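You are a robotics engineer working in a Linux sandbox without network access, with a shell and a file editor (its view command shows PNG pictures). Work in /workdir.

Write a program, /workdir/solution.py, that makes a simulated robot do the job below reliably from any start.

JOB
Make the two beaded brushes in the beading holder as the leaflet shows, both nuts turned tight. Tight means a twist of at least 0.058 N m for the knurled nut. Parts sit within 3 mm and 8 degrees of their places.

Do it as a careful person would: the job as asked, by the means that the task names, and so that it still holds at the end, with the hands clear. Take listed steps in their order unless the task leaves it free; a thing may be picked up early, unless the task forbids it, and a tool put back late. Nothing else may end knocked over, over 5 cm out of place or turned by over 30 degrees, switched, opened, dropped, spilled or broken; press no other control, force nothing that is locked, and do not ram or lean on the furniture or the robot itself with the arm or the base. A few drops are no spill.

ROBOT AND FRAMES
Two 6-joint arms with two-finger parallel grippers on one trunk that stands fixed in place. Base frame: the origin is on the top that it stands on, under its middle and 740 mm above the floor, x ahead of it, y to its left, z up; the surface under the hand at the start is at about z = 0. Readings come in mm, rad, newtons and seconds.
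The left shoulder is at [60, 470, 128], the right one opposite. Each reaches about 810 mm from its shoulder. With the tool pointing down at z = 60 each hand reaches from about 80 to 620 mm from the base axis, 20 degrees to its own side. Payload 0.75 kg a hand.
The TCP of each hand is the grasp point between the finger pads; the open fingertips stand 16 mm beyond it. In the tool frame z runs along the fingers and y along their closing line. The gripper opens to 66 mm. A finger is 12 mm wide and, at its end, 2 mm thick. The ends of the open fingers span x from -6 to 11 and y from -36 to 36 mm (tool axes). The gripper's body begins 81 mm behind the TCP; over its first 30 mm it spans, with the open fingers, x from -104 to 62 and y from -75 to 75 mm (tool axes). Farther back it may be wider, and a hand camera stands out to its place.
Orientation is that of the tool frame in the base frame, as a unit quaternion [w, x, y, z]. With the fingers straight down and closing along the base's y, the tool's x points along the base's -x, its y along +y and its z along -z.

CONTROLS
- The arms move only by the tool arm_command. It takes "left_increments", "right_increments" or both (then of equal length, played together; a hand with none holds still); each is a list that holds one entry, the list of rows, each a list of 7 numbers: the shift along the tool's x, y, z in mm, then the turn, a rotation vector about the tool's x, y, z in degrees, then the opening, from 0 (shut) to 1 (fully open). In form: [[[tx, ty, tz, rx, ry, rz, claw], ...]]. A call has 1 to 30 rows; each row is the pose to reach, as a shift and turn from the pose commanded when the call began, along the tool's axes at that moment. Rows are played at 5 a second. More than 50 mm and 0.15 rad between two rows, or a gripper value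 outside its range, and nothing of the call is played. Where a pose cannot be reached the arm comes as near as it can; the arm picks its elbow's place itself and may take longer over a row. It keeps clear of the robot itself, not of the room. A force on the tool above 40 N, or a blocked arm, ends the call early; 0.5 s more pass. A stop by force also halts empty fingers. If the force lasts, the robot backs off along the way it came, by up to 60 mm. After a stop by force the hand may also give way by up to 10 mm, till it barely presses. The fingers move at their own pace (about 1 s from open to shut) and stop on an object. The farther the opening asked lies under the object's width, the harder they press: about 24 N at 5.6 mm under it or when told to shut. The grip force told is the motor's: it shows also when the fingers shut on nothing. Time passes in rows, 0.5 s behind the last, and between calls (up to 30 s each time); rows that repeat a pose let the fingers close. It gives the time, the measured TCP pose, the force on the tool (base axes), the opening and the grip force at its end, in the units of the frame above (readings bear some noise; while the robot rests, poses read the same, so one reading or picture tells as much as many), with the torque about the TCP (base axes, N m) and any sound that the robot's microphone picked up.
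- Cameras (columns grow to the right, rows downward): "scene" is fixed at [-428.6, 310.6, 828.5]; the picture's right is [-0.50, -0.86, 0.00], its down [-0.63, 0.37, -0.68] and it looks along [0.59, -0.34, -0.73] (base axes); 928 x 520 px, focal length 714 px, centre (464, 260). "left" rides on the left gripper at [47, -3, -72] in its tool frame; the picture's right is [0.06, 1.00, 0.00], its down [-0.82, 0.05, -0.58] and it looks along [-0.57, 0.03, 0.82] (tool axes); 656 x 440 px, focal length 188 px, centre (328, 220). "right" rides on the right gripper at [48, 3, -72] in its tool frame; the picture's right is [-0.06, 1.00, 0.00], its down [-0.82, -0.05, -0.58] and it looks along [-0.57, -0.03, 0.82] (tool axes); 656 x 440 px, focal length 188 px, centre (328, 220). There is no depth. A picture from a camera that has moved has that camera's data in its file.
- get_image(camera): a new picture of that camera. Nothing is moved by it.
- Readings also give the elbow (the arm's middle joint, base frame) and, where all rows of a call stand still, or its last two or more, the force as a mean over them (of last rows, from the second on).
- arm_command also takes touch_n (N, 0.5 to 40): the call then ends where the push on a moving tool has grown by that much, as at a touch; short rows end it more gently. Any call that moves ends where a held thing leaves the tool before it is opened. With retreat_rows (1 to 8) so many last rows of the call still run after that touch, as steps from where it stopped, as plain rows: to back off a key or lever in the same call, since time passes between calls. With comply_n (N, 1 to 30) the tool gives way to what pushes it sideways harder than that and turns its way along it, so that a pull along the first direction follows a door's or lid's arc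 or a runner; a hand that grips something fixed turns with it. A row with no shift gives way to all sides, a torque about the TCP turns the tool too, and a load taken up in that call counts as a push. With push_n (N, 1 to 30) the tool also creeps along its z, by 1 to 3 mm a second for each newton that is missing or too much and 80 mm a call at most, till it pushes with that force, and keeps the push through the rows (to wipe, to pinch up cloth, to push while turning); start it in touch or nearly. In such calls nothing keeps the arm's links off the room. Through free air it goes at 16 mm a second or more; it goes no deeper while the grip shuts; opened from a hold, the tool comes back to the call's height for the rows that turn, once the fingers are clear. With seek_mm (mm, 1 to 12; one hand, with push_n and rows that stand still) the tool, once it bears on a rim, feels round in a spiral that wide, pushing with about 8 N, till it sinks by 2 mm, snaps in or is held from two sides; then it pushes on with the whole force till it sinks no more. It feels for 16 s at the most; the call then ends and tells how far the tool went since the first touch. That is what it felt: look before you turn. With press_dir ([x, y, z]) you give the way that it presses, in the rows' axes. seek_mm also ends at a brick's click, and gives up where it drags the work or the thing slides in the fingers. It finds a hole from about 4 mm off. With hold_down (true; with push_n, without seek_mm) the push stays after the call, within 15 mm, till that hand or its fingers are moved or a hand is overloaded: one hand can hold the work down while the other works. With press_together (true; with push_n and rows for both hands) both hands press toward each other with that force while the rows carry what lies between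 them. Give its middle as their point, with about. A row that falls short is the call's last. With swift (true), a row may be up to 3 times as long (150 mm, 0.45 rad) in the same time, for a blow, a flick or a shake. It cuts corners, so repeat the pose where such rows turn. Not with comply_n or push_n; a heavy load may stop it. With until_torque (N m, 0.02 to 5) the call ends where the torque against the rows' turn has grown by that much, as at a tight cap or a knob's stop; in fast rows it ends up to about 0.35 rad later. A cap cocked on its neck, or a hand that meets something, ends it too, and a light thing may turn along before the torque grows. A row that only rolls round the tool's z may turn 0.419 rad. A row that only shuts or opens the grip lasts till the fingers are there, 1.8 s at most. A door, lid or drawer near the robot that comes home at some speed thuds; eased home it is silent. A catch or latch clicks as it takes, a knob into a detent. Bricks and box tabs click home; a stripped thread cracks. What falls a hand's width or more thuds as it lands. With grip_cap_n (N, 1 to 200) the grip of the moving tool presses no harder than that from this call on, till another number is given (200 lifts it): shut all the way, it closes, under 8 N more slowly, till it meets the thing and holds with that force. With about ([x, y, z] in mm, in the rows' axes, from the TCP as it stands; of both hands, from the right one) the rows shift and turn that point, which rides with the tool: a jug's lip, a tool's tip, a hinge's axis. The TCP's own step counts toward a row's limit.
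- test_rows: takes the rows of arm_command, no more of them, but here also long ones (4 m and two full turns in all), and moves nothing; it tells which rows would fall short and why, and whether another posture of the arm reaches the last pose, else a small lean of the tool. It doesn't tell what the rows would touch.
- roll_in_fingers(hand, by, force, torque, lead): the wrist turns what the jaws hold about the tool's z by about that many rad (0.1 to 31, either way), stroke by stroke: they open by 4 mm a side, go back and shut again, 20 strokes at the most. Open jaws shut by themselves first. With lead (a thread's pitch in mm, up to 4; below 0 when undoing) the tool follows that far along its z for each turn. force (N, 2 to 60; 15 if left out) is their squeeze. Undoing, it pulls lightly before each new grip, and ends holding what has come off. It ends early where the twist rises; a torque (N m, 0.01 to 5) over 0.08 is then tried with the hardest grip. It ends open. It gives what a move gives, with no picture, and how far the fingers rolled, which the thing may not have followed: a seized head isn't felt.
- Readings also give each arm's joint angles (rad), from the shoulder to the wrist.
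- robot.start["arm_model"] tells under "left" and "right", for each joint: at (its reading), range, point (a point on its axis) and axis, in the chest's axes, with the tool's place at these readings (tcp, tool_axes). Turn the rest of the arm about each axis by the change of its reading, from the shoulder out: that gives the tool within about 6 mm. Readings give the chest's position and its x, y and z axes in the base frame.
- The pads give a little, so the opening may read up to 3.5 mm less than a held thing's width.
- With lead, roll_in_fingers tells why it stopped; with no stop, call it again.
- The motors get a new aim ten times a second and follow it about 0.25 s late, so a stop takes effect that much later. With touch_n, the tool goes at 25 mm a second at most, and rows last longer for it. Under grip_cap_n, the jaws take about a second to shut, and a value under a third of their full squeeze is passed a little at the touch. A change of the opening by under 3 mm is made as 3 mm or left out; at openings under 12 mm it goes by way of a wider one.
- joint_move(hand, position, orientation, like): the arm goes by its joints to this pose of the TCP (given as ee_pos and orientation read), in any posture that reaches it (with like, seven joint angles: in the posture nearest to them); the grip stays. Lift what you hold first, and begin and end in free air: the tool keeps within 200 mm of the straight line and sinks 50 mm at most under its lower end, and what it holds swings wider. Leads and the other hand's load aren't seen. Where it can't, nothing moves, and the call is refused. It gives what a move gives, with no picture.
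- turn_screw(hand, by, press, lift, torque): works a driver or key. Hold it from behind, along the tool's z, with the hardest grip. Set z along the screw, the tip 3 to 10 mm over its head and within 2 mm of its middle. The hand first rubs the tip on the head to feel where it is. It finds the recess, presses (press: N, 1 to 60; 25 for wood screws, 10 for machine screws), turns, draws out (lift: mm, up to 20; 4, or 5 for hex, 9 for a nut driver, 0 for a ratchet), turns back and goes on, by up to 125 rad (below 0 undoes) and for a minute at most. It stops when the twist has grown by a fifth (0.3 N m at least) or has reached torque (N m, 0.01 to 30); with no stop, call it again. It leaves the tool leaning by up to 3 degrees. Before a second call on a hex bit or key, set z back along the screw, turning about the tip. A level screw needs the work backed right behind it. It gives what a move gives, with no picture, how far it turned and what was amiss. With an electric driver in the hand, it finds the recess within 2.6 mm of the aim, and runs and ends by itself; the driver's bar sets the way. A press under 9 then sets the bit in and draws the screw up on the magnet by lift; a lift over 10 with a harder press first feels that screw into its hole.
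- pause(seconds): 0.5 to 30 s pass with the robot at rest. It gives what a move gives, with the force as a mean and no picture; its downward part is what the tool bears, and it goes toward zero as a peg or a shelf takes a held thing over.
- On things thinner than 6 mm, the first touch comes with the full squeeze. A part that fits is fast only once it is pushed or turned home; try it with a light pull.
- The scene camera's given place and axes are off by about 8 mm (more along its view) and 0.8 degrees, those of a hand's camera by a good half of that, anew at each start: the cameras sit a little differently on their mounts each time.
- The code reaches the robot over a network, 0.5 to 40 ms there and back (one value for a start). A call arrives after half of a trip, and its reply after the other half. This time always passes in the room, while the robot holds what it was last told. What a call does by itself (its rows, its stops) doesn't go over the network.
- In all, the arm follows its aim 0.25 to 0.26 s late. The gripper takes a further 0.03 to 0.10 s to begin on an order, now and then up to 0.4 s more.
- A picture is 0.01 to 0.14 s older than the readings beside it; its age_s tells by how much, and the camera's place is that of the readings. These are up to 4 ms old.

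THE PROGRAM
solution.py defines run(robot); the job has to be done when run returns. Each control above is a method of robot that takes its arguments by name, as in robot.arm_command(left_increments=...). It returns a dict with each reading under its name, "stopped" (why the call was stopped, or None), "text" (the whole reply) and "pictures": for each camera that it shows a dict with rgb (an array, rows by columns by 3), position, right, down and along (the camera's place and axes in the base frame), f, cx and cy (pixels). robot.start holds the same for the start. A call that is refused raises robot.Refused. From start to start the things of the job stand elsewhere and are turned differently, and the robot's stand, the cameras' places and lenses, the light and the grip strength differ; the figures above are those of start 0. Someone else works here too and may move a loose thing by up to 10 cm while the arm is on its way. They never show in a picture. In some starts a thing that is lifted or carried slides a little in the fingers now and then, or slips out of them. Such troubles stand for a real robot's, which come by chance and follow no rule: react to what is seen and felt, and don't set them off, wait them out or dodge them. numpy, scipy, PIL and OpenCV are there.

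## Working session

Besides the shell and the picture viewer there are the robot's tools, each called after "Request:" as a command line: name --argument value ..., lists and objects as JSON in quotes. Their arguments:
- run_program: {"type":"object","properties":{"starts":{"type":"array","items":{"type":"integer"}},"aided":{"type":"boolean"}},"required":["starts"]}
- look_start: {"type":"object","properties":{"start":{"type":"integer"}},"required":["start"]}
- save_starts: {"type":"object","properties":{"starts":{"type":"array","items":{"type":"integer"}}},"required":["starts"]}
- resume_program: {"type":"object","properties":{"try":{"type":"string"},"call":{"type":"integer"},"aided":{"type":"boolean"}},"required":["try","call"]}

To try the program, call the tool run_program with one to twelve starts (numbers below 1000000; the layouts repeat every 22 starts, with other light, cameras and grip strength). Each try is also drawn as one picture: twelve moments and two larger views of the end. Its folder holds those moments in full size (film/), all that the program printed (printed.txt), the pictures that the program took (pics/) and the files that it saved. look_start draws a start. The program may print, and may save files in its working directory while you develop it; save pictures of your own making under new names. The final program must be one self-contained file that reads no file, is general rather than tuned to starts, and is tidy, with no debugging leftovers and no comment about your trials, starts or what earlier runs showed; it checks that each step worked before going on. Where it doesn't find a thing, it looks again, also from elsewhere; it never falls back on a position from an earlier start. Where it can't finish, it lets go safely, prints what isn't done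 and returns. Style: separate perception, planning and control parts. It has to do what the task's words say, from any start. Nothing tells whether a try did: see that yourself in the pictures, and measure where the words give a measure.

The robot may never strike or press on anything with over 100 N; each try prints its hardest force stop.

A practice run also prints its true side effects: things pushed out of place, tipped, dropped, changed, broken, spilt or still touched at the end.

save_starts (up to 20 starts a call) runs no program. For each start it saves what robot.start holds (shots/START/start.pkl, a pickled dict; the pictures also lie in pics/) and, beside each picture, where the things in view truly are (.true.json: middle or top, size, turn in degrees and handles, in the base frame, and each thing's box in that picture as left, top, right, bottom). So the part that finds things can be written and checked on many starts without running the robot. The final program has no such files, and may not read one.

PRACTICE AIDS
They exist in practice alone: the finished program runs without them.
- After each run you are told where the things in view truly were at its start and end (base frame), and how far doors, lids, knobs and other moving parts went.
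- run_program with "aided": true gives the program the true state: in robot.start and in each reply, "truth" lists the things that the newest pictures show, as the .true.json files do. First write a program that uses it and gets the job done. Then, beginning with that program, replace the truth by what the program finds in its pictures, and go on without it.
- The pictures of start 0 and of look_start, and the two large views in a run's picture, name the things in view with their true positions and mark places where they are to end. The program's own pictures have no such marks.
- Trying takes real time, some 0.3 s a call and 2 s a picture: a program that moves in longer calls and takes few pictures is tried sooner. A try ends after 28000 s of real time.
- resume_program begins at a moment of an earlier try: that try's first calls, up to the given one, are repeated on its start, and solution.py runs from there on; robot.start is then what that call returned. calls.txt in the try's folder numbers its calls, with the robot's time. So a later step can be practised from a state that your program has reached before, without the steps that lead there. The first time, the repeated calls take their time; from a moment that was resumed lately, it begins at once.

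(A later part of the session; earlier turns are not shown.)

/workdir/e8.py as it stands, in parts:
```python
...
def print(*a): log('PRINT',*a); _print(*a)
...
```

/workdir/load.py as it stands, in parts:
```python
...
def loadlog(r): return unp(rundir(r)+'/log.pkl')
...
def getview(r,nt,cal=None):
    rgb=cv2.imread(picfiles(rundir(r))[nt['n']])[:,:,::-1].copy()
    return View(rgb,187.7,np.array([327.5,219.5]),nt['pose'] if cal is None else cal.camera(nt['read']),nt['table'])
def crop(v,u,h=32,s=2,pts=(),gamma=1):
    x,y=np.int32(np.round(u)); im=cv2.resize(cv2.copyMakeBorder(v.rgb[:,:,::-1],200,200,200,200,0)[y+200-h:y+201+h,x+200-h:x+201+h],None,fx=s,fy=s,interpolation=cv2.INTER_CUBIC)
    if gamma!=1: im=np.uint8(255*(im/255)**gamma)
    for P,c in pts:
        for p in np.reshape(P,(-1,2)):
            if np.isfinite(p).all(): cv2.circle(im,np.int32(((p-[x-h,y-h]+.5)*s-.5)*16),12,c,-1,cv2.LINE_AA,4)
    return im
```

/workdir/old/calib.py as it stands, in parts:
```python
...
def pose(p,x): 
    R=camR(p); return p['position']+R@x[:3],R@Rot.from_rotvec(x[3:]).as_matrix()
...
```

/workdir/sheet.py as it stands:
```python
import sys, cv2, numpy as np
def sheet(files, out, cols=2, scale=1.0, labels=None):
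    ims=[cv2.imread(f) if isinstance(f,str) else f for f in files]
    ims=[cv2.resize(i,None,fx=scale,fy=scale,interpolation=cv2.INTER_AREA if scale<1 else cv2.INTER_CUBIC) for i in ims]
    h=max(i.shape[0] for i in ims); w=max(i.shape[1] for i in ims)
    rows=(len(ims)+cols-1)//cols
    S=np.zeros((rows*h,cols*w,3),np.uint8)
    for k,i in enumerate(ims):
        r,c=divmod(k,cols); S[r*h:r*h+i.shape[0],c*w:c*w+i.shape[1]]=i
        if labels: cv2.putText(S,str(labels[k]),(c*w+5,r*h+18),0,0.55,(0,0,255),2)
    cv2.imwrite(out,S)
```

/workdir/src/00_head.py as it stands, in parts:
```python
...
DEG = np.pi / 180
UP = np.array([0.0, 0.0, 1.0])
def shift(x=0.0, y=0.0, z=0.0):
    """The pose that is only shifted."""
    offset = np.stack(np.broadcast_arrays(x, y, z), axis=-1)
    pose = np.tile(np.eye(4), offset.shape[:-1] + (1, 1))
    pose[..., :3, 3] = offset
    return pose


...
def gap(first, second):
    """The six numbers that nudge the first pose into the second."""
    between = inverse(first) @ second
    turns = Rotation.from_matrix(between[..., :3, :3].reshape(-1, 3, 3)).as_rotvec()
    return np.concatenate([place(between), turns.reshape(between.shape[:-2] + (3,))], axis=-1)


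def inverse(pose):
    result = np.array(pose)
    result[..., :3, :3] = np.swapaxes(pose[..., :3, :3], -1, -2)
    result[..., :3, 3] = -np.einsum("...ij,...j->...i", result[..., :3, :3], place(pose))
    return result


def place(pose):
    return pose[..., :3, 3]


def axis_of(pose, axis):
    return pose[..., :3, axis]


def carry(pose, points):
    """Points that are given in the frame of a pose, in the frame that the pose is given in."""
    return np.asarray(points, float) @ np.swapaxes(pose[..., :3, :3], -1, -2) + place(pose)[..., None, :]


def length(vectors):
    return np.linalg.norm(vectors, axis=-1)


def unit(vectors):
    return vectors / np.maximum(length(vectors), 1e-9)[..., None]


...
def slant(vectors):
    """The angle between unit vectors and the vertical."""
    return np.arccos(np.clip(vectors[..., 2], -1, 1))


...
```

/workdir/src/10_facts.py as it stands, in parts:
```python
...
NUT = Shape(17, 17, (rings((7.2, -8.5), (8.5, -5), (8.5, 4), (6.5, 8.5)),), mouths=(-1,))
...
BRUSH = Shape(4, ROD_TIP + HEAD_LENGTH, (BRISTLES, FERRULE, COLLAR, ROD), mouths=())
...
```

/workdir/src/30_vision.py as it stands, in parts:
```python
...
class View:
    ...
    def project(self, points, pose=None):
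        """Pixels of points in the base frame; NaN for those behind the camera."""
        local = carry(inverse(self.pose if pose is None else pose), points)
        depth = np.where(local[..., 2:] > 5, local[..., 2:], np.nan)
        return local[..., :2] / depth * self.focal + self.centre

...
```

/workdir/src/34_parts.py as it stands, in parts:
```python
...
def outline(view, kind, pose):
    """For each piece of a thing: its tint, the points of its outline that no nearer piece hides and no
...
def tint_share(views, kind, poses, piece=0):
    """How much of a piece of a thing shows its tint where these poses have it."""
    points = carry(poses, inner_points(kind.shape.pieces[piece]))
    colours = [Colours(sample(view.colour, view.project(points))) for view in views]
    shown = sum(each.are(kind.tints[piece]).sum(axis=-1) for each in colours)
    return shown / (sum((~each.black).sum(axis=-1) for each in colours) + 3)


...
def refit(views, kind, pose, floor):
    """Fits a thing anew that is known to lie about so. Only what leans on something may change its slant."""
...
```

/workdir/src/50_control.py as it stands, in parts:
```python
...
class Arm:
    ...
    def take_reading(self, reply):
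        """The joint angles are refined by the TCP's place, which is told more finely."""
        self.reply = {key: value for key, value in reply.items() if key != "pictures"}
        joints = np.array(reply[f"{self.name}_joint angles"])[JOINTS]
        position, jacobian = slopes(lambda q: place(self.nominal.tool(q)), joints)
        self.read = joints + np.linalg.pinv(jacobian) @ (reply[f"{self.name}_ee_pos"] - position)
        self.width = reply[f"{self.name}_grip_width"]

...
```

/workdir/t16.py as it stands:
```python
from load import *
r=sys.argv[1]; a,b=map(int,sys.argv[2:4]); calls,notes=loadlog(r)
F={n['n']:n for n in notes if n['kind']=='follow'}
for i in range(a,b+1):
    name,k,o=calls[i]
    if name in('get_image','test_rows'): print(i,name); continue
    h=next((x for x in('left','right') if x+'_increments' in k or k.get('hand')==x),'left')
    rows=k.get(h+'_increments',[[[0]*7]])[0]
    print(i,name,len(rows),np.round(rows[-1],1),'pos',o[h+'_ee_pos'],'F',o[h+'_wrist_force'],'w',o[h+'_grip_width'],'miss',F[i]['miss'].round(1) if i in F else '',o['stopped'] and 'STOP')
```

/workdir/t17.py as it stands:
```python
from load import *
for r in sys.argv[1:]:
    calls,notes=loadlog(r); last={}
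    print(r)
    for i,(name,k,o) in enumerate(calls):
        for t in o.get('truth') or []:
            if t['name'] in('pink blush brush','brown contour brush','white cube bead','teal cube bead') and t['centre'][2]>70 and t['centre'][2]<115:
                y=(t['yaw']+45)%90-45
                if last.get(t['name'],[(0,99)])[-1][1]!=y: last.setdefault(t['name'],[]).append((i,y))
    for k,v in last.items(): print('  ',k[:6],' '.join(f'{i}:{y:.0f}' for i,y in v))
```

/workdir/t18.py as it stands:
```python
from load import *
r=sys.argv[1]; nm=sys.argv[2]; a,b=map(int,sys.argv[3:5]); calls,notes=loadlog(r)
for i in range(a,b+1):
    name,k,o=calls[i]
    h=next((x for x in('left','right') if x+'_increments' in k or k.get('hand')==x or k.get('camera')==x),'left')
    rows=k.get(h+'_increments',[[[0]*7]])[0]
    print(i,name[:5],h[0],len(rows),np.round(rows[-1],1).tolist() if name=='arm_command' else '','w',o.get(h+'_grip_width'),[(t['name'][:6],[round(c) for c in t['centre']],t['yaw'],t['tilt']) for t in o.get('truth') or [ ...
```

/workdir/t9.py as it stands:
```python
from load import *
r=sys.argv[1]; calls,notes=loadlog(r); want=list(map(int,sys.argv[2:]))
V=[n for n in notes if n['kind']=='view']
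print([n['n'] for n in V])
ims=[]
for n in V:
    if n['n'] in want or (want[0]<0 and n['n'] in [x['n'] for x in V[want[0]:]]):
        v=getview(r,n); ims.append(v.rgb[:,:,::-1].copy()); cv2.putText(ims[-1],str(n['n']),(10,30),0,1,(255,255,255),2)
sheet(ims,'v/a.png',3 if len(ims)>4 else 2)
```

```bash
cd /workdir && grep -n "==\|PRINT\|STOPPED\|twists\|after\|roll\|mounted" runs/021_start10/log.txt | tail -42 | cut -c1-180
```

```text
138:[371 533s] mounted blue round bead [168.6 -92.7 127.1] o 0.89 b 0.31  true-est [-4.6  0.7 -0.1] yaw -66/0 tilt 0/0 share 0.83  true-est [-5.8  1.1  0. ] yaw -66/-0 tilt 0/0
141:[377 547s] == knurled nut right cost 0 left take [ 286.2 -185.5   18.4] yaw 135 slant 0 put [170.1  -9.1 154.5] yaw 165 slant 0
147:[393 575s]   roll 5.33 wrist 2.74 twist 0.02
148:[396 578s] mounted knurled nut [169.9  -9.9 145.4] o 0.70 b 0.43  true-est [-4.9  1.9  2.6] yaw -58/-1 tilt 0/0 share 0.87  true-est [-5.1  1.1  3.5] yaw -58/-0 tilt 0/0
149:[406 591s] twists 0.004460607998193003 [0.02, 0.01, 0.0, -0.01, 0.04, -0.03, 0.01, 0.01]
150:[409 595s]   roll -3.38 wrist -2.74 twist 0.03
152:[414 604s]   roll 5.5 wrist 2.74 twist 0.01
153:[416 609s]   roll -5.49 wrist -2.73 twist 0.02
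155:[420 616s]   roll 5.5 wrist 2.74 twist 0.02
156:[422 621s]   roll -5.5 wrist -2.72 twist 0.01
158:[429 632s]   roll 5.5 wrist 2.75 twist 0.03
159:[431 636s]   roll -5.5 wrist -2.73 twist 0.02
161:[435 643s]   roll 5.5 wrist 2.75 twist 0.03
162:[437 648s]   roll -5.5 wrist -2.73 twist -0.04
164:[444 660s]   roll 5.5 wrist 2.75 twist 0.01
165:[446 665s]   roll -5.5 wrist -2.74 twist 0.0
167:[450 677s] STOPPED arm_command stopped in row 22 (right hand): the torque grew by the amount asked; the commanded pose is now the measured one
168:[453 681s]   roll -3.27 wrist -0.98 twist -0.01
170:[461 687s] twists True [0.03, -0.0, 0.09, 0.1, 0.14]
171:[462 688s]   roll -0.28 wrist -0.87 twist -0.02
172:[465 691s] after screwing [('pink b', [163.0, -10.0, 119.0], 90.0), ('pink r', [163.0, -10.0, 124.0], -37.0), ('gold d', [162.0, -10.0, 138.0], 120.0), ('white ', [162.0, -11.0
176:[469 700s] == knurled nut right cost 8 right take [ -10.7 -320.6   18.3] yaw 150 slant 0 put [169.8 -93.1 154.5] yaw 105 slant 0
182:[488 726s]   roll 5.38 wrist 2.74 twist 0.0
183:[491 730s] mounted knurled nut [169.7 -94.2 146.2] o 0.70 b 0.28  true-est [-4.7  2.2  1.8] yaw -12/1 tilt 0/0 share 0.9  true-est [-4.8  1.1  3.5] yaw -12/-0 tilt 0/0
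184:[501 742s] twists 0.012846465094447692 [0.01, 0.0, 0.02, 0.02, 0.01, -0.0, 0.03, 0.01]
185:[504 747s]   roll -3.38 wrist -2.73 twist -0.03
187:[511 760s]   roll 5.5 wrist 2.74 twist 0.05
188:[513 764s]   roll -5.49 wrist -2.73 twist 0.01
190:[516 773s]   roll 5.5 wrist 2.74 twist -0.0
191:[518 777s]   roll -5.5 wrist -2.73 twist -0.04
193:[525 788s]   roll 5.5 wrist 2.75 twist 0.02
194:[527 792s]   roll -5.5 wrist -2.74 twist 0.01
196:[530 802s]   roll 5.5 wrist 2.74 twist 0.01
197:[532 806s]   roll -5.5 wrist -2.73 twist 0.0
199:[536 818s]   roll 5.5 wrist 2.74 twist 0.01
200:[538 822s]   roll -5.5 wrist -2.74 twist -0.02
202:[541 831s] STOPPED arm_command stopped in row 21 (right hand): the torque grew by the amount asked; the commanded pose is now the measured one
203:[544 835s]   roll -2.92 wrist -0.98 twist -0.02
205:[551 840s] twists True [0.1, 0.08, 0.12, 0.12, 0.15]
206:[552 841s]   roll -0.28 wrist -0.87 twist -0.05
207:[555 844s] after screwing [('brown ', [165.0, -92.0, 76.0], -89.0), ('teal c', [165.0, -93.0, 80.0], -178.0), ('yellow', [165.0, -93.0, 98.0], -65.0), ('silver', [165.0, -93.0,
208:[556 849s] PRINT Both brushes are made.
```

```bash
cd /workdir && python t18.py 021_start10 "pink b" 450 468 | cut -c1-200; python t16.py 021_start10 461 465
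```

```text
450 arm_c r 23 [0.0, 0.0, 0.0, 0.0, -0.0, 315.1, 0.0] w 15.6 [('pink b', [165, -8, 76], 81.0, 1)]
451 arm_c r 1 [0.0, 0.0, 0.0, 0.0, 0.0, 0.0, 0.4] w 27.8 [('pink b', [165, -8, 76], 81.0, 0)]
452 joint r 1  w 27.8 [('pink b', [165, -8, 76], 81.0, 0)]
453 arm_c r 9 [0.0, 0.0, -0.0, -0.0, -0.0, -187.4, 0.4] w 27.8 [('pink b', [165, -8, 76], 81.0, 0)]
454 arm_c r 1 [3.8, 1.5, -7.1, 1.1, -0.5, 0.4, 0.4] w 27.8 [('pink b', [165, -8, 76], 81.0, 0)]
455 arm_c r 1 [-0.8, 0.4, 0.5, 0.1, 0.0, -0.4, 0.4] w 27.8 [('pink b', [165, -8, 76], 81.0, 0)]
456 arm_c r 1 [0.0, 0.0, 0.0, 0.0, 0.0, 0.0, 0.0] w 15.9 [('pink b', [166, -8, 76], 87.0, 0)]
457 arm_c r 1 [0.0, 0.0, 0.0, 0.0, 0.0, 4.6, 0.0] w 15.9 [('pink b', [165, -8, 76], 83.0, 0)]
458 arm_c r 1 [0.0, 0.0, 0.0, 0.0, 0.0, 4.6, 0.0] w 15.9 [('pink b', [165, -8, 76], 79.0, 0)]
459 arm_c r 1 [0.0, 0.0, 0.0, 0.0, -0.0, 4.6, 0.0] w 15.9 [('pink b', [165, -9, 76], 77.0, 0)]
460 arm_c r 1 [0.0, 0.0, 0.0, 0.0, 0.0, 4.6, 0.0] w 15.9 [('pink b', [165, -9, 76], 77.0, 0)]
461 arm_c r 1 [0.0, 0.0, 0.0, 0.0, -0.0, 4.6, 0.0] w 15.9 [('pink b', [165, -9, 76], 77.0, 0)]
462 arm_c r 3 [0.0, 0.0, 0.0, -0.0, -0.0, -16.0, 0.0] w 15.9 [('pink b', [166, -8, 76], 91.0, 1)]
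463 arm_c r 1 [0.0, 0.0, 0.0, 0.0, 0.0, 0.0, 0.4] w 27.8 [('pink b', [164, -9, 76], 90.0, 3)]
464 arm_c r 5 [-3.2, -2.1, -28.4, -1.3, 0.9, 0.1, 0.4] w 27.8 [('pink b', [163, -10, 119], 90.0, 2)]
465 get_i r 1  w None [('pink b', [163, -10, 119], 90.0, 2)]
466 arm_c r 15 [97.0, 307.6, 149.1, -7.1, 30.9, 26.4, 0.4] w 27.8 [('pink b', [65, -8, 13], 170.0, 93)]
467 get_i r 1  w None [('pink b', [65, -8, 13], 170.0, 93)]
468 arm_c r 23 [54.5, -22.4, 3.2, -8.2, -52.0, -105.1, 0.4] w 27.8 [('pink b', [65, -8, 13], 170.0, 93)]
461 arm_command 1 [ 0.   0.   0.   0.  -0.   4.6  0. ] pos [166.6, -10.1, 154.5] F [-0.4, 2.0, 0.1] w 15.9 miss  None
462 arm_command 3 [  0.   0.   0.  -0.  -0. -16.   0.] pos [167.0, -9.7, 154.2] F [1.7, 8.8, 0.7] w 15.9 miss  None
463 arm_command 1 [0.  0.  0.  0.  0.  0.  0.4] pos [166.6, -10.0, 154.3] F [-0.3, 0.2, -0.6] w 27.8 miss  None
464 arm_command 5 [ -3.2  -2.1 -28.4  -1.3   0.9   0.1   0.4] pos [166.9, -9.4, 196.8] F [-2.5, -11.7, -5.2] w 27.8 miss [-0.4 -0.5 -0.5] None
465 get_image
```

```bash
cd /workdir && python t9.py 021_start10 396 465 >/dev/null
```

```text
(no output)
```

View /workdir/v/a.png

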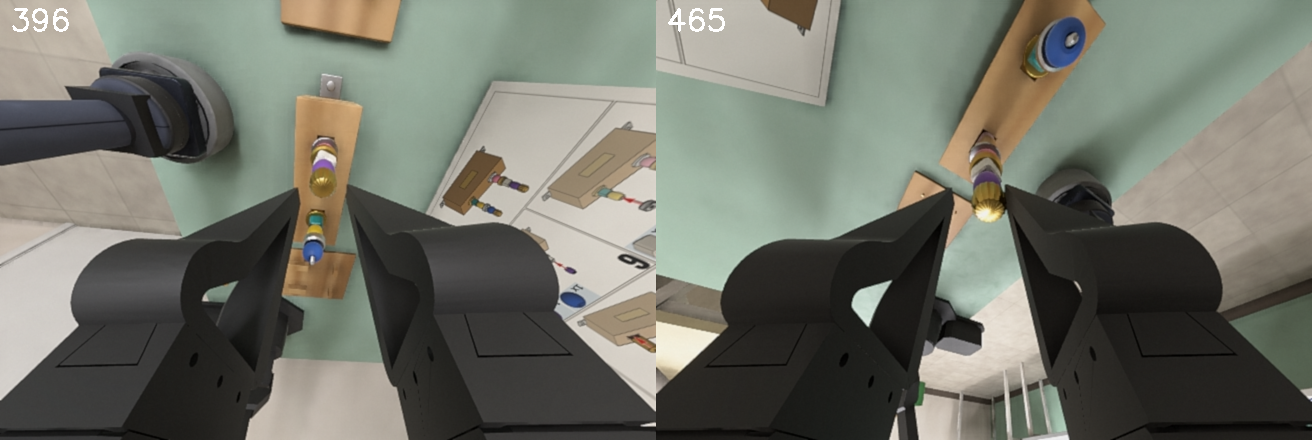

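```bash
cd /workdir && grep -n "" runs/021_start0/log.txt | tail -24 | cut -c1-220; python t18.py 021_start0 "knurled" 392 412 | cut -c1-200
```

```text
121:[358 489s] mounted blue round bead [170.2 -92.1 128. ] o 0.70 b -1.00  true-est [-5.2  0.1 -1. ] yaw -76/2 tilt 0/0 share 0.79  true-est [-5.2  0.3  0. ] yaw -76/0 tilt 0/0
122:[358 489s] CHECKPOINT left5 call 358
123:[367 516s] inspect knurled nut [ 238. -133.    8.] -> knurled nut [ 237.5 -132.2    8.5] q 1.10  true-est [17.5 45.2  0.5] yaw 159/0 tilt 0/0
124:[367 516s] == knurled nut right cost 21 left take [ 237.5 -132.2   18.5] yaw 0 slant 0 put [169.8  -8.3 154.5] yaw 15 slant 0
125:[370 523s] again None None
126:[370 523s] PRINT Trouble with the knurled nut: the knurled nut isn't where it was
127:[372 526s]   glide 130.5 miss [ 0.  -0.  -0.4]
128:[377 537s] inspect knurled nut [ 324. -395.    8.] -> knurled nut [ 325.6 -396.8    8.3] q 1.01  true-est [-7.6  0.8  0.7] yaw 157/-0 tilt 0/0
129:[377 537s] == knurled nut right cost 0 left take [ 325.6 -396.8   18.3] yaw 165 slant 0 put [169.8  -8.3 154.5] yaw -135 slant 0
130:[379 540s] again knurled nut [ 326.4 -396.6    8.5] o 0.79 b 1.00  true-est [-8.4  0.6  0.5] yaw 157/-0 tilt 0/0 [ 0.8  0.2  0.2 -0.  -0.  -0. ]
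131:[386 546s] grip 0.0 16.4
132:[389 548s] held [-0.   0.3  0.1 -0.1 -1.8  0. ] o 0.77 b -0.23 w 16.4 blind:  true-est [-8.9  0.1 -0.9] yaw 154/1 tilt 1/0
133:[391 552s] held [ 0.5  0.4 -0.7 -0.1 -3.9  0. ] o 0.78 b -0.92 w 16.4 blind:  true-est [-5.6 -0.8 -1.4] yaw -146/60 tilt 0/0
134:[393 556s]   glide 155.1 miss [-0.6 -1.7 -4.6]
135:[394 557s]   glide 169.1 miss [-0.1 -0.6  0.3]
136:[395 557s] held [ 0.5  0.4 -4.6  0.  -2.8 -0. ] o 0.65 b -0.75 w 16.0 blind:  true-est [-6.9 -2.2  1.2] yaw -156/60 tilt 11/0
137:[401 562s]   glide 155.1 miss [-0.  -0.5 -2.7]
138:[402 567s]   roll 5.34 wrist 2.74 twist 0.04
139:[405 570s] mounted knurled nut [169.4  -7.8 144.2] o 0.06 b 0.21 WRONG purple barrel bead true-est [ -5.4   0.8 -18.2] yaw -81/3 tilt 0/0 share 0.0 WRONG purple barrel bead true-est [ -5.8   1.3 -18.5] yaw -81/0 tilt
140:[415 582s] twists 0.020611898713045272 [0.01, 0.04, 0.02, 0.01, 0.02, 0.04, 0.03, -0.02]
141:[418 586s]   roll -3.37 wrist -2.74 twist -0.01
142:[421 589s] grip 0.0 2.4
143:[423 592s] PRINT Giving up: the fingers don't find the nut.
144:[423 592s] PRINT Not done: knurled nut (left), knurled nut (right)
392 arm_c r 5 [0.1, 2.0, 21.2, -0.6, -0.3, 0.1, 0.0] w 16.4 [('knurle', [164, -9, 157], -146.0, 0), ('knurle', [255, -87, 9], 159.0, 0)]
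393 arm_c r 6 [0.4, 0.3, 13.0, 0.1, -0.1, -0.0, 0.0] w 16.0 [('knurle', [163, -8, 151], -155.0, 11), ('knurle', [255, -87, 9], 159.0, 0)]
394 arm_c r 3 [-0.4, -1.4, -29.9, 1.1, 1.5, 0.0, 0.0] w 16.0 [('knurle', [163, -10, 160], -156.0, 11), ('knurle', [255, -87, 9], 159.0, 0)]
395 get_i r 1  w None [('knurle', [163, -10, 160], -156.0, 11), ('knurle', [255, -87, 9], 159.0, 0)]
396 arm_c r 2 [-5.6, 1.2, -2.2, 0.3, 0.5, -0.1, 0.0] w 16.0 [('knurle', [162, -12, 158], -156.0, 11), ('knurle', [255, -87, 9], 159.0, 0)]
397 arm_c r 1 [-0.3, -0.2, -0.9, 0.0, 0.3, 0.1, 0.0] w 16.0 [('knurle', [162, -13, 159], -156.0, 11), ('knurle', [255, -87, 9], 159.0, 0)]
398 arm_c r 1 [3.5, -2.5, 14.0, -1.1, -1.7, 0.1, 0.0] w 16.0 [('knurle', [161, -11, 161], -156.0, 11), ('knurle', [255, -87, 9], 159.0, 0)]
399 arm_c r 1 [-2.7, 3.7, -14.4, 1.2, 1.7, -0.1, 0.0] w 16.0 [('knurle', [161, -10, 161], -156.0, 11), ('knurle', [255, -87, 9], 159.0, 0)]
400 arm_c r 1 [-0.9, 0.9, 1.8, -0.0, -0.2, 0.4, 0.0] w 16.0 [('knurle', [161, -12, 159], -156.0, 11), ('knurle', [255, -87, 9], 159.0, 0)]
401 arm_c r 6 [1.7, -0.2, 32.5, -1.5, -2.1, -0.3, 0.0] w 16.0 [('knurle', [161, -12, 150], -158.0, 17), ('knurle', [255, -87, 9], 159.0, 0)]
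402 arm_c r 22 [0.0, 0.0, 0.0, 0.0, 0.0, 306.1, 0.0] w 16.0 [('knurle', [168, -13, 150], -103.0, 18), ('knurle', [255, -87, 9], 159.0, 0)]
403 arm_c r 1 [0.0, 0.0, 0.0, 0.0, 0.0, 0.0, 0.4] w 26.8 [('knurle', [299, -165, 10], -165.0, 93), ('knurle', [255, -87, 9], 159.0, 0)]
404 arm_c r 4 [-1.6, -3.4, -59.7, -1.0, 2.9, -1.0, 0.4] w 26.8 [('knurle', [296, -168, 9], -175.0, 87), ('knurle', [255, -87, 9], 159.0, 0)]
405 get_i r 1  w None [('knurle', [296, -168, 9], -175.0, 87), ('knurle', [255, -87, 9], 159.0, 0)]
406 arm_c r 13 [2.3, 4.7, 15.3, 2.2, -1.4, -81.8, 0.4] w 26.8 [('knurle', [296, -168, 9], -175.0, 87), ('knurle', [255, -87, 9], 159.0, 0)]
407 arm_c r 12 [-1.1, 0.5, -2.5, 0.2, 0.1, -75.0, 0.4] w 26.8 [('knurle', [296, -168, 9], -175.0, 87), ('knurle', [255, -87, 9], 159.0, 0)]
408 arm_c r 1 [0.0, 0.0, 0.0, 0.0, -0.0, 4.6, 0.4] w 26.8 [('knurle', [296, -168, 9], -175.0, 87), ('knurle', [255, -87, 9], 159.0, 0)]
409 arm_c r 1 [0.0, 0.0, 0.0, -0.0, 0.0, 4.6, 0.4] w 26.8 [('knurle', [296, -168, 9], -175.0, 87), ('knurle', [255, -87, 9], 159.0, 0)]
410 arm_c r 1 [0.0, 0.0, 0.0, 0.0, 0.0, 4.6, 0.4] w 26.8 [('knurle', [296, -168, 9], -175.0, 87), ('knurle', [255, -87, 9], 159.0, 0)]
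411 arm_c r 1 [0.0, 0.0, 0.0, 0.0, -0.0, 4.6, 0.4] w 26.8 [('knurle', [296, -168, 9], -175.0, 87), ('knurle', [255, -87, 9], 159.0, 0)]
412 arm_c r 1 [0.0, 0.0, 0.0, -0.0, 0.0, 4.6, 0.4] w 26.8 [('knurle', [296, -168, 9], -175.0, 87), ('knurle', [255, -87, 9], 159.0, 0)]
```

```bash
cd /workdir && cat > t21.py <<'E'
from load import *
ims=[]
for r in sys.argv[1:]:
    calls,notes=loadlog(r); V={n['n']:n for n in notes if n['kind']=='view'}
    for h in [n for n in notes if n['kind']=='held' and n['thing'].shape is NUT and n['tool'][2,3]>160]:
        v=getview(r,V[h['n']]); u=v.project(carry(h['tool'],[(0,0,30)]))[0]
        im=crop(v,u,45,3); cv2.putText(im,f"{r[-7:]} {h['n']}",(4,14),0,.5,(255,255,255),1); ims.append(im)
        i=h['n']; out=[]
        for j in range(i,i+14):
            nm,k,o=calls[j]
            if nm!='arm_command': continue
            hand=V[i]['hand']; t=[t for t in o['truth'] if t['name']=='knurled nut' and t['centre'][2]>100]
            t=min(t,key=lambda t:length(np.array(t['centre'])-o[hand+'_ee_pos'])) if t else None
            if t: out.append(f"{t['centre'][2]:.0f}/{t['tilt']}({o[hand+'_wrist_force'][2]:.0f}N)")
            if o[hand+'_grip_width']>20: break
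        print(r,i,' '.join(out))
sheet(ims,'v/a.png',5)
E
python t21.py 020_start{3,4,6,8} 021_start{0,1,2,7,9,10,11}
```

```text
020_start3 462 159/0(2N) 148/0(10N) 148/1(9N) 148/0(-2N)
020_start3 553 157/0(3N) 158/0(-4N) 159/0(-2N) 159/0(-1N) 148/1(16N) 148/1(5N) 148/0(0N)
020_start4 305 158/0(2N) 158/0(-3N) 156/0(2N) 157/1(-4N) 158/0(2N) 148/0(16N) 148/1(4N) 148/0(0N)
020_start4 400 160/0(3N) 148/0(12N) 148/0(12N) 148/0(1N)
020_start6 314 159/1(2N) 159/0(0N) 159/0(-3N) 160/0(-4N) 148/0(12N) 148/1(4N) 148/0(-2N)
020_start6 407 158/0(3N) 157/0(1N) 148/0(14N) 148/1(5N) 148/0(0N)
020_start8 329 158/0(3N) 157/0(-1N) 149/1(14N) 160/1(-4N) 158/1(2N) 157/1(4N) 159/1(-4N) 158/1(-0N) 156/2(1N) 158/2(-4N) 148/0(13N) 148/1(12N)
020_start8 334 158/1(2N) 157/1(4N) 159/1(-4N) 158/1(-0N) 156/2(1N) 158/2(-4N) 148/0(13N) 148/1(12N) 148/0(2N)
020_start8 426 159/0(3N) 158/0(-2N) 148/0(14N) 148/1(8N) 148/0(2N)
021_start0 391 157/0(3N) 151/11(17N) 160/11(-2N) 158/11(2N) 159/11(2N) 161/11(-3N) 161/11(2N) 159/11(2N) 150/17(16N) 150/18(12N)
021_start0 395 158/11(2N) 159/11(2N) 161/11(-3N) 161/11(2N) 159/11(2N) 150/17(16N) 150/18(12N)
021_start1 339 160/0(3N) 160/0(0N) 160/0(2N) 160/0(-2N) 159/0(2N) 159/0(-1N) 148/0(8N) 148/1(8N) 148/0(0N)
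021_start1 435 155/0(0N) 158/0(-5N) 149/1(10N) 148/1(-1N) 148/0(-0N)
021_start2 345 159/0(4N) 159/0(-4N) 148/0(14N) 148/0(9N) 148/0(3N)
021_start2 430 158/0(3N) 159/0(-2N) 148/0(9N) 148/1(6N) 148/0(3N)
021_start7 334 160/0(3N) 160/0(-1N) 159/0(0N) 148/0(12N) 148/0(9N) 148/0(3N)
021_start7 425 159/0(3N) 148/1(14N) 148/0(5N) 148/0(3N)
021_start9 310 158/0(4N) 148/0(10N) 148/1(8N) 148/0(3N)
021_start9 390 159/0(3N) 159/0(2N) 148/0(13N) 148/1(8N) 148/0(1N)
021_start10 389 160/0(3N) 159/0(3N) 148/0(13N) 148/0(7N) 148/0(-2N)
021_start10 480 159/0(4N) 158/1(-4N) 159/0(-0N) 158/0(2N) 158/1(-3N) 161/0(-4N) 148/0(8N) 148/1(3N) 148/0(-1N)
021_start11 337 159/0(3N) 151/0(16N) 161/1(-4N) 160/1(2N) 158/1(2N) 159/1(-3N) 160/1(1N) 161/1(2N) 151/1(16N) 161/1(-4N) 160/1(-4N)
021_start11 341 160/1(2N) 158/1(2N) 159/1(-3N) 160/1(1N) 161/1(2N) 151/1(16N) 161/1(-4N) 160/1(-4N) 160/1(-4N) 161/1(0N) 148/0(12N) 148/1(11N)
021_start11 349 160/1(-4N) 160/1(-4N) 161/1(0N) 148/0(12N) 148/1(11N) 148/0(2N)
021_start11 472 158/0(2N) 158/1(0N) 158/0(2N) 159/0(1N) 154/1(-2N) 159/1(-3N) 148/1(16N) 148/1(8N) 148/0(1N)
```

View /workdir/v/a.png

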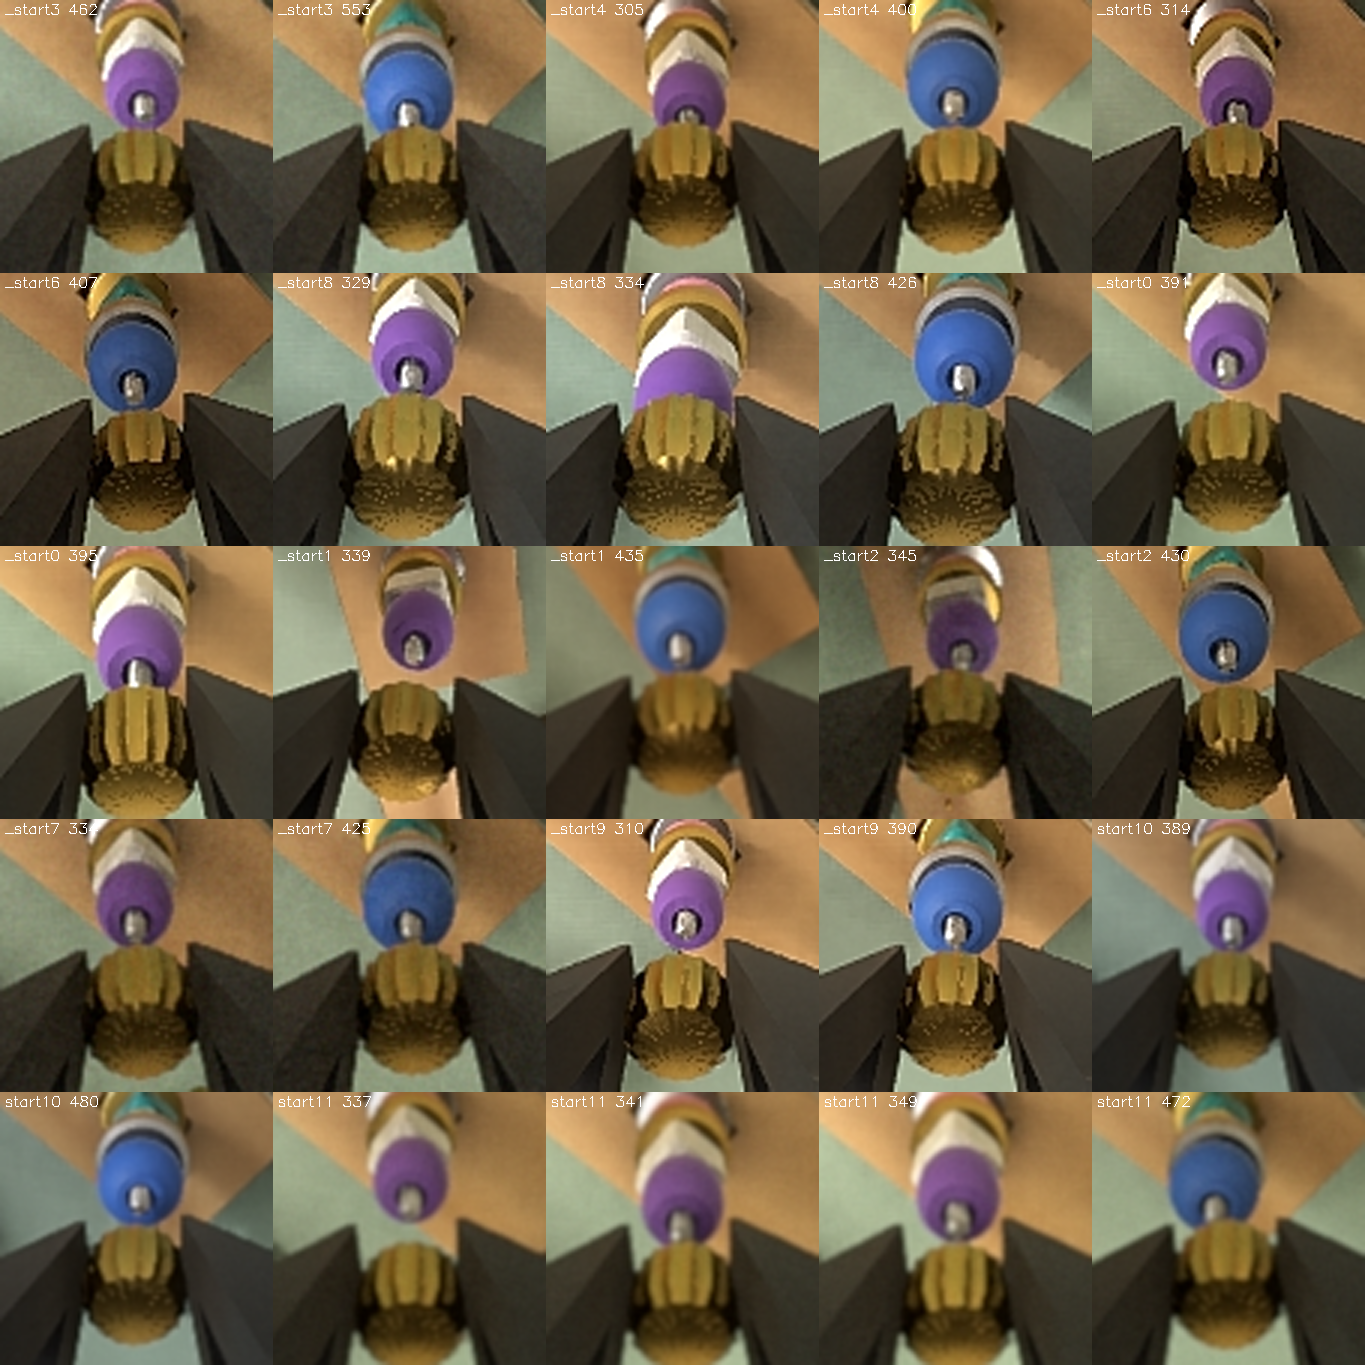

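```bash
cd /workdir && cat > t22.py <<'E'
from load import *
# true motion of held things relative to the tool, between successive looks
for r in sys.argv[1:]:
    calls,notes=loadlog(r); prev=None; nn=0
    for h in [n for n in notes if n['kind']=='held']:
        k=h['thing']; p=h['tool']@h['guess']; c=carry(p,[UP*8.5*(k.shape is BRUSH)])[0]
        T=[t for t in calls[h['n']][2].get('truth') or [] if t['name']==k.name]
        if not T: print(r,h['n'],k.name,'not in view'); continue
        t=min(T,key=lambda t:length(c-t['centre'])); e=t['centre']-c; dt=t['tilt']-slant(axis_of(p,2))/DEG; nn+=1
        if k.shape is not BRUSH: dt=min(abs(dt),abs(180-t['tilt']-slant(axis_of(p,2))/DEG))
        same=prev and prev[0] is k and h['n']-prev[1]<12
        if abs(e[2])>2.5 or abs(dt)>3 or (same and length(e-prev[2])>3.5): print(r,h['n'],k.name,e.round(1),same and prev[2].round(1),'dtilt',round(dt),'fit',(gap(shift(*place(h['guess'])),h['match'].pose@inverse(h['guess'])@shift(*place(h['guess'])))*[1,1,1,57,57,57]).round(1))
        prev=(k,h['n'],e)
    print(r,nn)
E
python t22.py 020_start{3,4,6,8} 021_start{0,1,2,5,7,9,10,11}; grep -h "glide" runs/02[01]*/log.txt | awk '{print}' | grep -- "-[3-9]\.[0-9]\]\|-[3-9]\. \]" | wc -l; python t17.py 021_start1 021_start2 021_start9 021_start7 021_start0| cut -c1-330
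```

```text
020_start3 28
020_start4 24
020_start6 286 blue round bead [ 1.3 -2.8 -0.3] [ 4.2  0.2 -1. ] dtilt 1 fit [ 0.6  0.1  1.6 -0.  -0.6  0. ]
020_start6 407 knurled nut [ 0.6 -2.8 -0.3] [2.8 0.8 0.6] dtilt 0 fit [ 0.1 -0.  -2.4 -0.  -2.8 -0. ]
020_start6 24
020_start8 58 teal cube bead [0.5 0.8 2.3] None dtilt 10 fit [-0.5  0.6 -2.1  0.1  7.7 -0. ]
020_start8 60 teal cube bead [0.6 2.2 2.5] [0.5 0.8 2.3] dtilt 10 fit [ 0.1  0.2 -3.1  0.2  4.1 -0.2]
020_start8 78 pink blush brush [-0.9  2.4  1.1] [2.6 2.1 0.2] dtilt 0 fit [-0.2  0.3 -2.7  0.4 -1.7  0. ]
020_start8 298 blue round bead [-0.1  1.9  1.4] [-5.6  3.5  0.5] dtilt 0 fit [-0.9  0.3  0.9  0.2  3.3  0. ]
020_start8 329 knurled nut [-2.2  1.7 -0.3] [3.5 5.4 0.4] dtilt 1 fit [ 1.3  0.4 -0.8  0.1 -1.4  0. ]
020_start8 426 knurled nut [-1.5  1.3 -0.4] [3.7 2.2 0.4] dtilt 0 fit [ 0.8  0.5 -1.4 -0.1 -2.   0. ]
020_start8 27
021_start0 151 pink round bead [-3.8 -1.3  1.2] [-3.6 -1.1 -0.2] dtilt 8 fit [-2.   0.  -1.2 -0.4  8.1  0. ]
021_start0 160 pink round bead [-3.6 -0.8  1. ] [-3.8 -1.3  1.2] dtilt 7 fit [-1.9  0.  -1.4 -0.2  8.5  0. ]
021_start0 169 pink round bead [-3.3 -1.6  0.4] [-3.6 -0.8  1. ] dtilt 8 fit [-2.   0.  -1.2 -0.2  8.3  0. ]
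021_start0 301 silver disc bead [-5.3  0.7  0.2] [-2.8  3.1  0.3] dtilt 0 fit [-1.1  0.2 -0.3  0.   1.1  0. ]
021_start0 395 knurled nut [-6.9 -2.2  1.2] [-5.6 -0.8 -1.4] dtilt 11 fit [ 0.5  0.4 -4.6  0.  -2.8 -0. ]
021_start0 28
021_start1 194 yellow barrel bead [ 3.6 -0.7  3.1] [ 4.9 -0.6  1.1] dtilt 1 fit [-0.5 -0.  -0.2  0.1  1.7 -0. ]
021_start1 26
021_start2 109 brown contour brush [0.8 3.2 0.9] [ 3.9  1.7 -0.5] dtilt 0 fit [-1.2 -0.1 -0.6  0.   2.  -0.3]
021_start2 322 knurled nut [-1.4  0.1 -0.2] [3.2 0.1 0.7] dtilt 0 fit [-1.7  0.1  3.2  0.   7.4 -0. ]
021_start2 430 knurled nut [0.8 0.2 1. ] [ 4.1  2.4 -0.2] dtilt 1 fit [-1.3  0.3 -1.3  0.   2.2  0. ]
021_start2 28
021_start5 2
021_start7 123 pink round bead [ 0.2 -1.6  1.8] [-0.2 -1.3  0.6] dtilt 13 fit [  0.6  -0.   -2.2  -0.3 -14.5  -0. ]
021_start7 128 pink round bead [-0.9 -1.4  3. ] [ 0.2 -1.6  1.8] dtilt 8 fit [-0.3  0.  -3.1  0.2 -6.5  0. ]
021_start7 239 silver disc bead [-2.4 -2.4  2.4] False dtilt 9 fit [ 2.4 -0.4 -4.   0.1  2.9  0. ]
021_start7 241 silver disc bead [-1.8  0.3  3. ] [-2.4 -2.4  2.4] dtilt 16 fit [-0.1  0.5 -0.1  0.2  4.6  0.1]
021_start7 28
021_start9 266 blue round bead [ 2.5 -5.6  0.6] [ 5.8 -6.6 -0.4] dtilt 1 fit [-0.1  0.2  1.   0.3  4.1  0. ]
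021_start9 26
021_start10 341 purple barrel bead [-4.8  1.6  2.9] [-3.4  1.6  1.2] dtilt 1 fit [ 0.3  0.2 -3.6 -0.3 -0.4  0. ]
021_start10 31
021_start11 337 knurled nut [-0.2 -2.   1.2] [-0.3  2.2  0.5] dtilt 0 fit [-2.4  0.4 -1.2 -0.1 -3.9  0. ]
021_start11 31
33
021_start1
   pink b 68:-4 69:3 222:4 346:1 347:0 370:-12 371:-11 375:-12 392:-10 397:-11 398:-10 404:-13 405:-8 409:-12 410:-13 412:-14 413:1 414:2
   brown  98:0 439:-12 459:-11 461:-10 467:-12 473:-10 481:-12 489:-11 490:-12 491:-7 495:-13 496:-12 500:-4 508:-10 509:-13 510:-14 512:1 513:0
   teal c 145:0 439:-11 440:-10 459:-9 467:-11 471:-10 472:-11 481:-13 491:-8 495:-15 500:-6 508:-12 509:-16 512:-1 513:-2
   white  222:0 346:-16 347:-18 370:-30 371:-29 375:-30 392:-29 397:-30 398:-29 404:-32 405:-27 409:-31 410:-33 413:-18
021_start2
   pink b 84:-3 141:-2 349:-4 368:-12 369:-11 373:-12 378:-11 379:-8 383:-10 391:-13 392:-12 400:-9 401:-8 406:-11 407:-13 410:2
   brown  113:-4 164:-5 204:-4 291:-3 433:-2 434:1 454:-12 455:-11 460:-13 461:-12 469:-11 470:-10 474:-12 475:-11 480:-12 486:-10 496:-13 498:-14 499:1 500:2
   teal c 164:1 204:2 291:3 433:7 434:10 454:-3 455:-2 460:-4 461:-3 469:-2 470:-1 474:-4 475:-3 480:-5 481:-4 486:-2 496:-5 497:-6 499:9
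   white  223:0 348:-1 349:-3 368:-12 369:-9 372:-11 373:-12 378:-11 379:-8 382:-9 383:-11 391:-13 400:-10 401:-8 406:-12 407:-13 409:-14 410:1
021_start9
   pink b 65:0 313:1 314:0 333:-12 338:-11 339:-12 345:-11 349:-12 350:-11 351:-9 354:-12 355:-11 360:-10 361:-8 367:-12 368:-14 370:1
   brown  92:0 412:-2 413:-13 414:-12 418:-11 419:-12 422:-11 423:-12 433:-13 434:-2 437:-3 438:-13 439:-12 442:-13 443:-3 444:-2 449:-7 450:-11 451:-14 453:0 454:1
   teal c 139:-1 393:0 412:-2 413:-13 414:-12 423:-13 424:-12 433:-13 434:-3 438:-14 439:-13 443:-3 449:-7 450:-12 451:-14 452:-15 453:0
   white  204:1 247:0 312:7 313:8 333:-4 339:-5 345:-4 351:-2 354:-4 359:-3 361:0 367:-4 368:-6 370:9 371:8
021_start7
   pink b 65:-4 134:0 338:1 339:0 360:-12 361:-11 365:-13 366:-12 377:-13 378:-8 383:-12 384:-7 388:-6 396:-10 397:-13 402:-14 403:1 404:2
   brown  93:0 94:1 268:2 427:0 428:-2 446:-6 447:-12 448:-7 451:-9 452:-7 453:-8 457:-12 473:-2 481:-8 487:-7 488:-12 489:-13 491:-14 492:1 493:-1
   teal c 155:0 156:1 197:2 268:3 310:2 427:-3 428:-5 446:-9 447:-15 448:-10 451:-13 452:-12 457:-17 458:-16 466:-17 472:-16 473:-6 481:-13 487:-12 488:-16 489:-17 490:-18 492:-3 493:-5
   white  220:0 338:5 339:4 360:-8 365:-10 371:-9 372:-10 373:-9 377:-10 378:-5 383:-9 384:-4 389:-3 396:-8 397:-11 403:4 404:5
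021_start0
   pink b 88:-1 174:0 393:-1 402:3 403:4
   brown  118:-3 202:0 258:1
   teal c 202:0 258:1 305:2 354:1
   white  281:2 393:1 402:6
```

```bash
cd /workdir && cat > t23.py <<'E'
from load import *
from collections import defaultdict
S=defaultdict(list)
for r in sys.argv[1:]:
    calls,notes=loadlog(r); V={n['n']:n for n in notes if n['kind']=='view'}
    for h in [n for n in notes if n['kind']=='held']:
        g=h['guess']; m_=h['match']; eye=place(inverse(h['tool'])@V[h['n']]['pose']); 
        c=carry(g,[UP*(-25 if h['thing'].shape is BRUSH else 0)])[0]; d=carry(m_.pose,[UP*(-25 if h['thing'].shape is BRUSH else 0)])[0]-c
        los=unit((c-eye)*(1,0,1)); perp=np.cross((0,1,0),los)
        pitch=(gap(inverse(g),inverse(m_.pose))[4])/DEG
        S[h['thing'].name].append((d@perp,d[1],d@los,pitch,m_.outline,m_.bore))
for k,v in S.items():
    v=np.array(v); print(f'{k[:14]:15}',len(v),'med',np.median(v,0).round(1),'mad',(1.48*np.median(abs(v-np.median(v,0)),0)).round(1),'min',v.min(0).round(1),'max',v.max(0)[:4].round(1))
E
python t23.py 020_start{3,4,6,8} 021_start{0,1,2,5,7,9,10,11}
```

```text
pink blush bru  24 med [ 0.1 -0.  -1.6 -0.   0.5  0. ] mad [0.5 0.5 2.  1.  0.1 0. ] min [-0.5 -1.2 -4.5 -2.8  0.2  0. ] max [3.2 0.7 2.3 4.1]
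brown contour   22 med [ 0.2 -0.1  0.5 -0.3  0.6  0. ] mad [0.5 0.4 2.1 1.2 0.1 0. ] min [-1.  -0.5 -3.2 -3.   0.4  0. ] max [2.1 1.  2.9 2.2]
pink round bea  32 med [-0.1  0.1 -0.8 -0.9  0.8  1. ] mad [1.  0.1 1.1 2.7 0.1 0. ] min [-2.4 -0.2 -2.6 -8.5  0.5 -1. ] max [ 2.   0.3  2.2 14.6]
teal cube bead  28 med [-0.3  0.1  2.4 -1.2  0.7  0.4] mad [0.4 0.2 1.7 4.1 0.  0.8] min [-1.5 -0.3 -2.8 -8.7  0.1 -1. ] max [0.8 0.6 4.4 9.6]
gold disc bead  22 med [-0.3  0.  -0.7  0.5  0.9 -0.1] mad [0.6 0.1 1.  1.6 0.  0.4] min [-1.  -0.1 -2.8 -3.8  0.5 -1. ] max [0.7 0.3 1.3 4.6]
yellow barrel   22 med [ 0.1  0.1 -0.1 -1.9  0.7  1. ] mad [0.6 0.1 1.5 3.6 0.1 0. ] min [-0.9 -0.1 -2.3 -8.4  0.4  0.4] max [1.1 0.3 2.5 1.7]
white cube bea  23 med [-0.2  0.   1.8 -1.7  0.7  1. ] mad [0.4 0.2 1.3 2.1 0.1 0. ] min [-1.1 -0.3 -5.5 -9.7  0.5 -1. ] max [1.2 0.5 4.4 0.2]
silver disc be  26 med [-1.  -0.   1.2 -3.3  0.7 -1. ] mad [1.2 0.2 2.9 7.6 0.1 0. ] min [ -3.1  -0.5  -4.7 -14.9   0.5  -1. ] max [2.4 0.5 9.6 4. ]
purple barrel   24 med [ 0.   0.1 -0.5 -2.1  0.8  1. ] mad [1.  0.2 2.5 2.6 0.1 0. ] min [-1.5 -0.2 -3.4 -9.   0.6 -1. ] max [1.3 0.4 2.9 1.1]
blue round bea  26 med [ 0.1  0.1  0.1 -0.6  0.8  1. ] mad [0.7 0.2 1.  2.7 0.  0. ] min [ -0.9  -0.1  -1.  -10.3   0.6  -1. ] max [1.2 0.3 1.9 2.1]
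knurled nut     54 med [-0.1  0.2 -1.5  0.9  0.8 -0.4] mad [0.7 0.1 1.1 1.9 0.  0.7] min [-2.9 -0.1 -4.1 -7.6  0.5 -1. ] max [1.2 0.5 3.6 4. ]
```

```bash
cd /workdir && grep -n "brown" runs/021_start5/log.txt | sed -n 2,9p | cut -c1-200; grep -n -B3 "way down" runs/021_start11/log.txt | cut -c1-200 | tail -22; cat > t24.py <<'E'
from load import *
r=sys.argv[1]; calls,notes=loadlog(r); V={n['n']:n for n in notes if n['kind']=='view'}; ims=[]
for a in [n for n in notes if n['kind']=='again' and n['match'] is None][:2]:
    v=getview(r,V[a['n']]); k=a['thing']; mt=refit([v],k,a['pose'],a['floor']); print(a['n'],mt.outline,tint_share([v],k,mt.pose),gap(a['pose'],mt.pose))
    ims.append(crop(v,v.project([place(a['pose'])])[0],130,2.5,[(np.vstack([p[2] for p in outline(v,k,a['pose'])]),(0,0,255))]))
sheet(ims,'v/a.png',2)
E
python t24.py 021_start5
```

```text
16:[75 127s] inspect brown contour brush [ 169. -325.   26.] -> brown contour brush [ 169.6 -326.1   26.1] q 0.72  true-est [-6.1  3.2 -0.1] yaw -90/90 tilt 90/90
17:[75 127s] == brown contour brush right cost 22 right take [ 194.5 -326.4   35.7] yaw 179 slant 35 put [182.6 -94.6  92.5] yaw -5 slant 55
19:[77 132s] PRINT Trouble with the brown contour brush: the brown contour brush isn't where it was
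22:[83 138s] inspect brown contour brush [ 163. -328.   18.] -> brown contour brush [ 166.7 -325.9   26.2] q 0.67  true-est [-3.2  3.  -0.2] yaw -90/88 tilt 90/90
23:[83 138s] == brown contour brush right cost 21 right take [ 191.6 -326.2   35.9] yaw 180 slant 35 put [182.6 -94.6  92.5] yaw -5 slant 55
25:[85 140s] PRINT Trouble with the brown contour brush: the brown contour brush isn't where it was
28:[91 145s] inspect brown contour brush [ 162. -328.   18.] -> brown contour brush [ 167.  -325.6   26.1] q 0.67  true-est [-3.5  2.7 -0.1] yaw -90/88 tilt 90/90
29:[91 145s] == brown contour brush right cost 21 right take [ 191.8 -325.9   35.8] yaw 179 slant 35 put [182.6 -94.6  92.5] yaw -5 slant 55
164-[417 615s] inspect knurled nut [ -39. -347.    9.] -> knurled nut [ -40.7 -347.5    8.3] q 0.93  true-est [ 2.7 -0.5  0.7] yaw 2/0 tilt 0/0
165-[417 615s] == knurled nut right cost 18 right take [ -40.7 -347.5   18.3] yaw 165 slant 0 put [163.1 -92.3 154.5] yaw 105 slant 0
166-[419 619s] again knurled nut [ -40.6 -347.6    8.5] o 0.79 b 1.00  true-est [ 2.6 -0.4  0.5] yaw 2/0 tilt 0/0 [ 0.1 -0.1  0.2 -0.  -0.   0. ]
167:[420 619s] PRINT Trouble with the knurled nut: the way down isn't free
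--
169-[427 630s] inspect knurled nut [ -41. -348.    9.] -> knurled nut [ -41.  -347.3    8.2] q 1.00  true-est [ 3.  -0.7  0.8] yaw 2/-0 tilt 0/0
170-[427 630s] == knurled nut right cost 19 right take [ -41.  -347.3   18.2] yaw 90 slant 0 put [163.1 -92.3 154.5] yaw 30 slant 0
171-[429 636s] again knurled nut [ -40.8 -348.     8.5] o 0.82 b 1.00  true-est [2.8 0.  0.5] yaw 2/-0 tilt 0/0 [ 0.2 -0.7  0.3 -0.  -0.   0. ]
172:[430 636s] PRINT Trouble with the knurled nut: the way down isn't free
--
174-[437 647s] inspect knurled nut [ -41. -348.    9.] -> knurled nut [ -40.5 -347.2    8.1] q 0.89  true-est [ 2.5 -0.8  0.9] yaw 2/0 tilt 0/0
175-[437 647s] == knurled nut right cost 31 right take [ -40.5 -347.2   18.1] yaw -15 slant 0 put [163.1 -92.3 154.5] yaw -75 slant 0
176-[440 658s] again knurled nut [ -41.3 -347.5    8.5] o 0.86 b 0.80  true-est [ 3.3 -0.5  0.5] yaw 2/0 tilt 0/0 [-0.8 -0.3  0.4  0.   0.   0. ]
177:[441 658s] PRINT Trouble with the knurled nut: the way down isn't free
--
179-[448 672s] inspect knurled nut [ -41. -347.    8.] -> knurled nut [ -40.7 -347.1    8.1] q 0.95  true-est [ 2.7 -0.9  0.9] yaw 2/0 tilt 0/0
180-[448 672s] == knurled nut right cost 36 right take [ -40.7 -347.1   18.1] yaw -90 slant 0 put [163.1 -92.3 154.5] yaw -150 slant 0
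181-[450 675s] again knurled nut [ -40.5 -346.7    8.5] o 0.84 b 0.99  true-est [ 2.5 -1.3  0.5] yaw 2/0 tilt 0/0 [ 0.2  0.4  0.4  0.  -0.  -0. ]
182:[451 675s] PRINT Trouble with the knurled nut: the way down isn't free
77 0.6434383844271426 0.0 [ 0.42 -0.35 -0.28 -0.01 -0.   -0.  ]
85 0.6234724139381632 0.0 [ 0.34 -0.16  3.01  0.   -0.   -0.  ]
```

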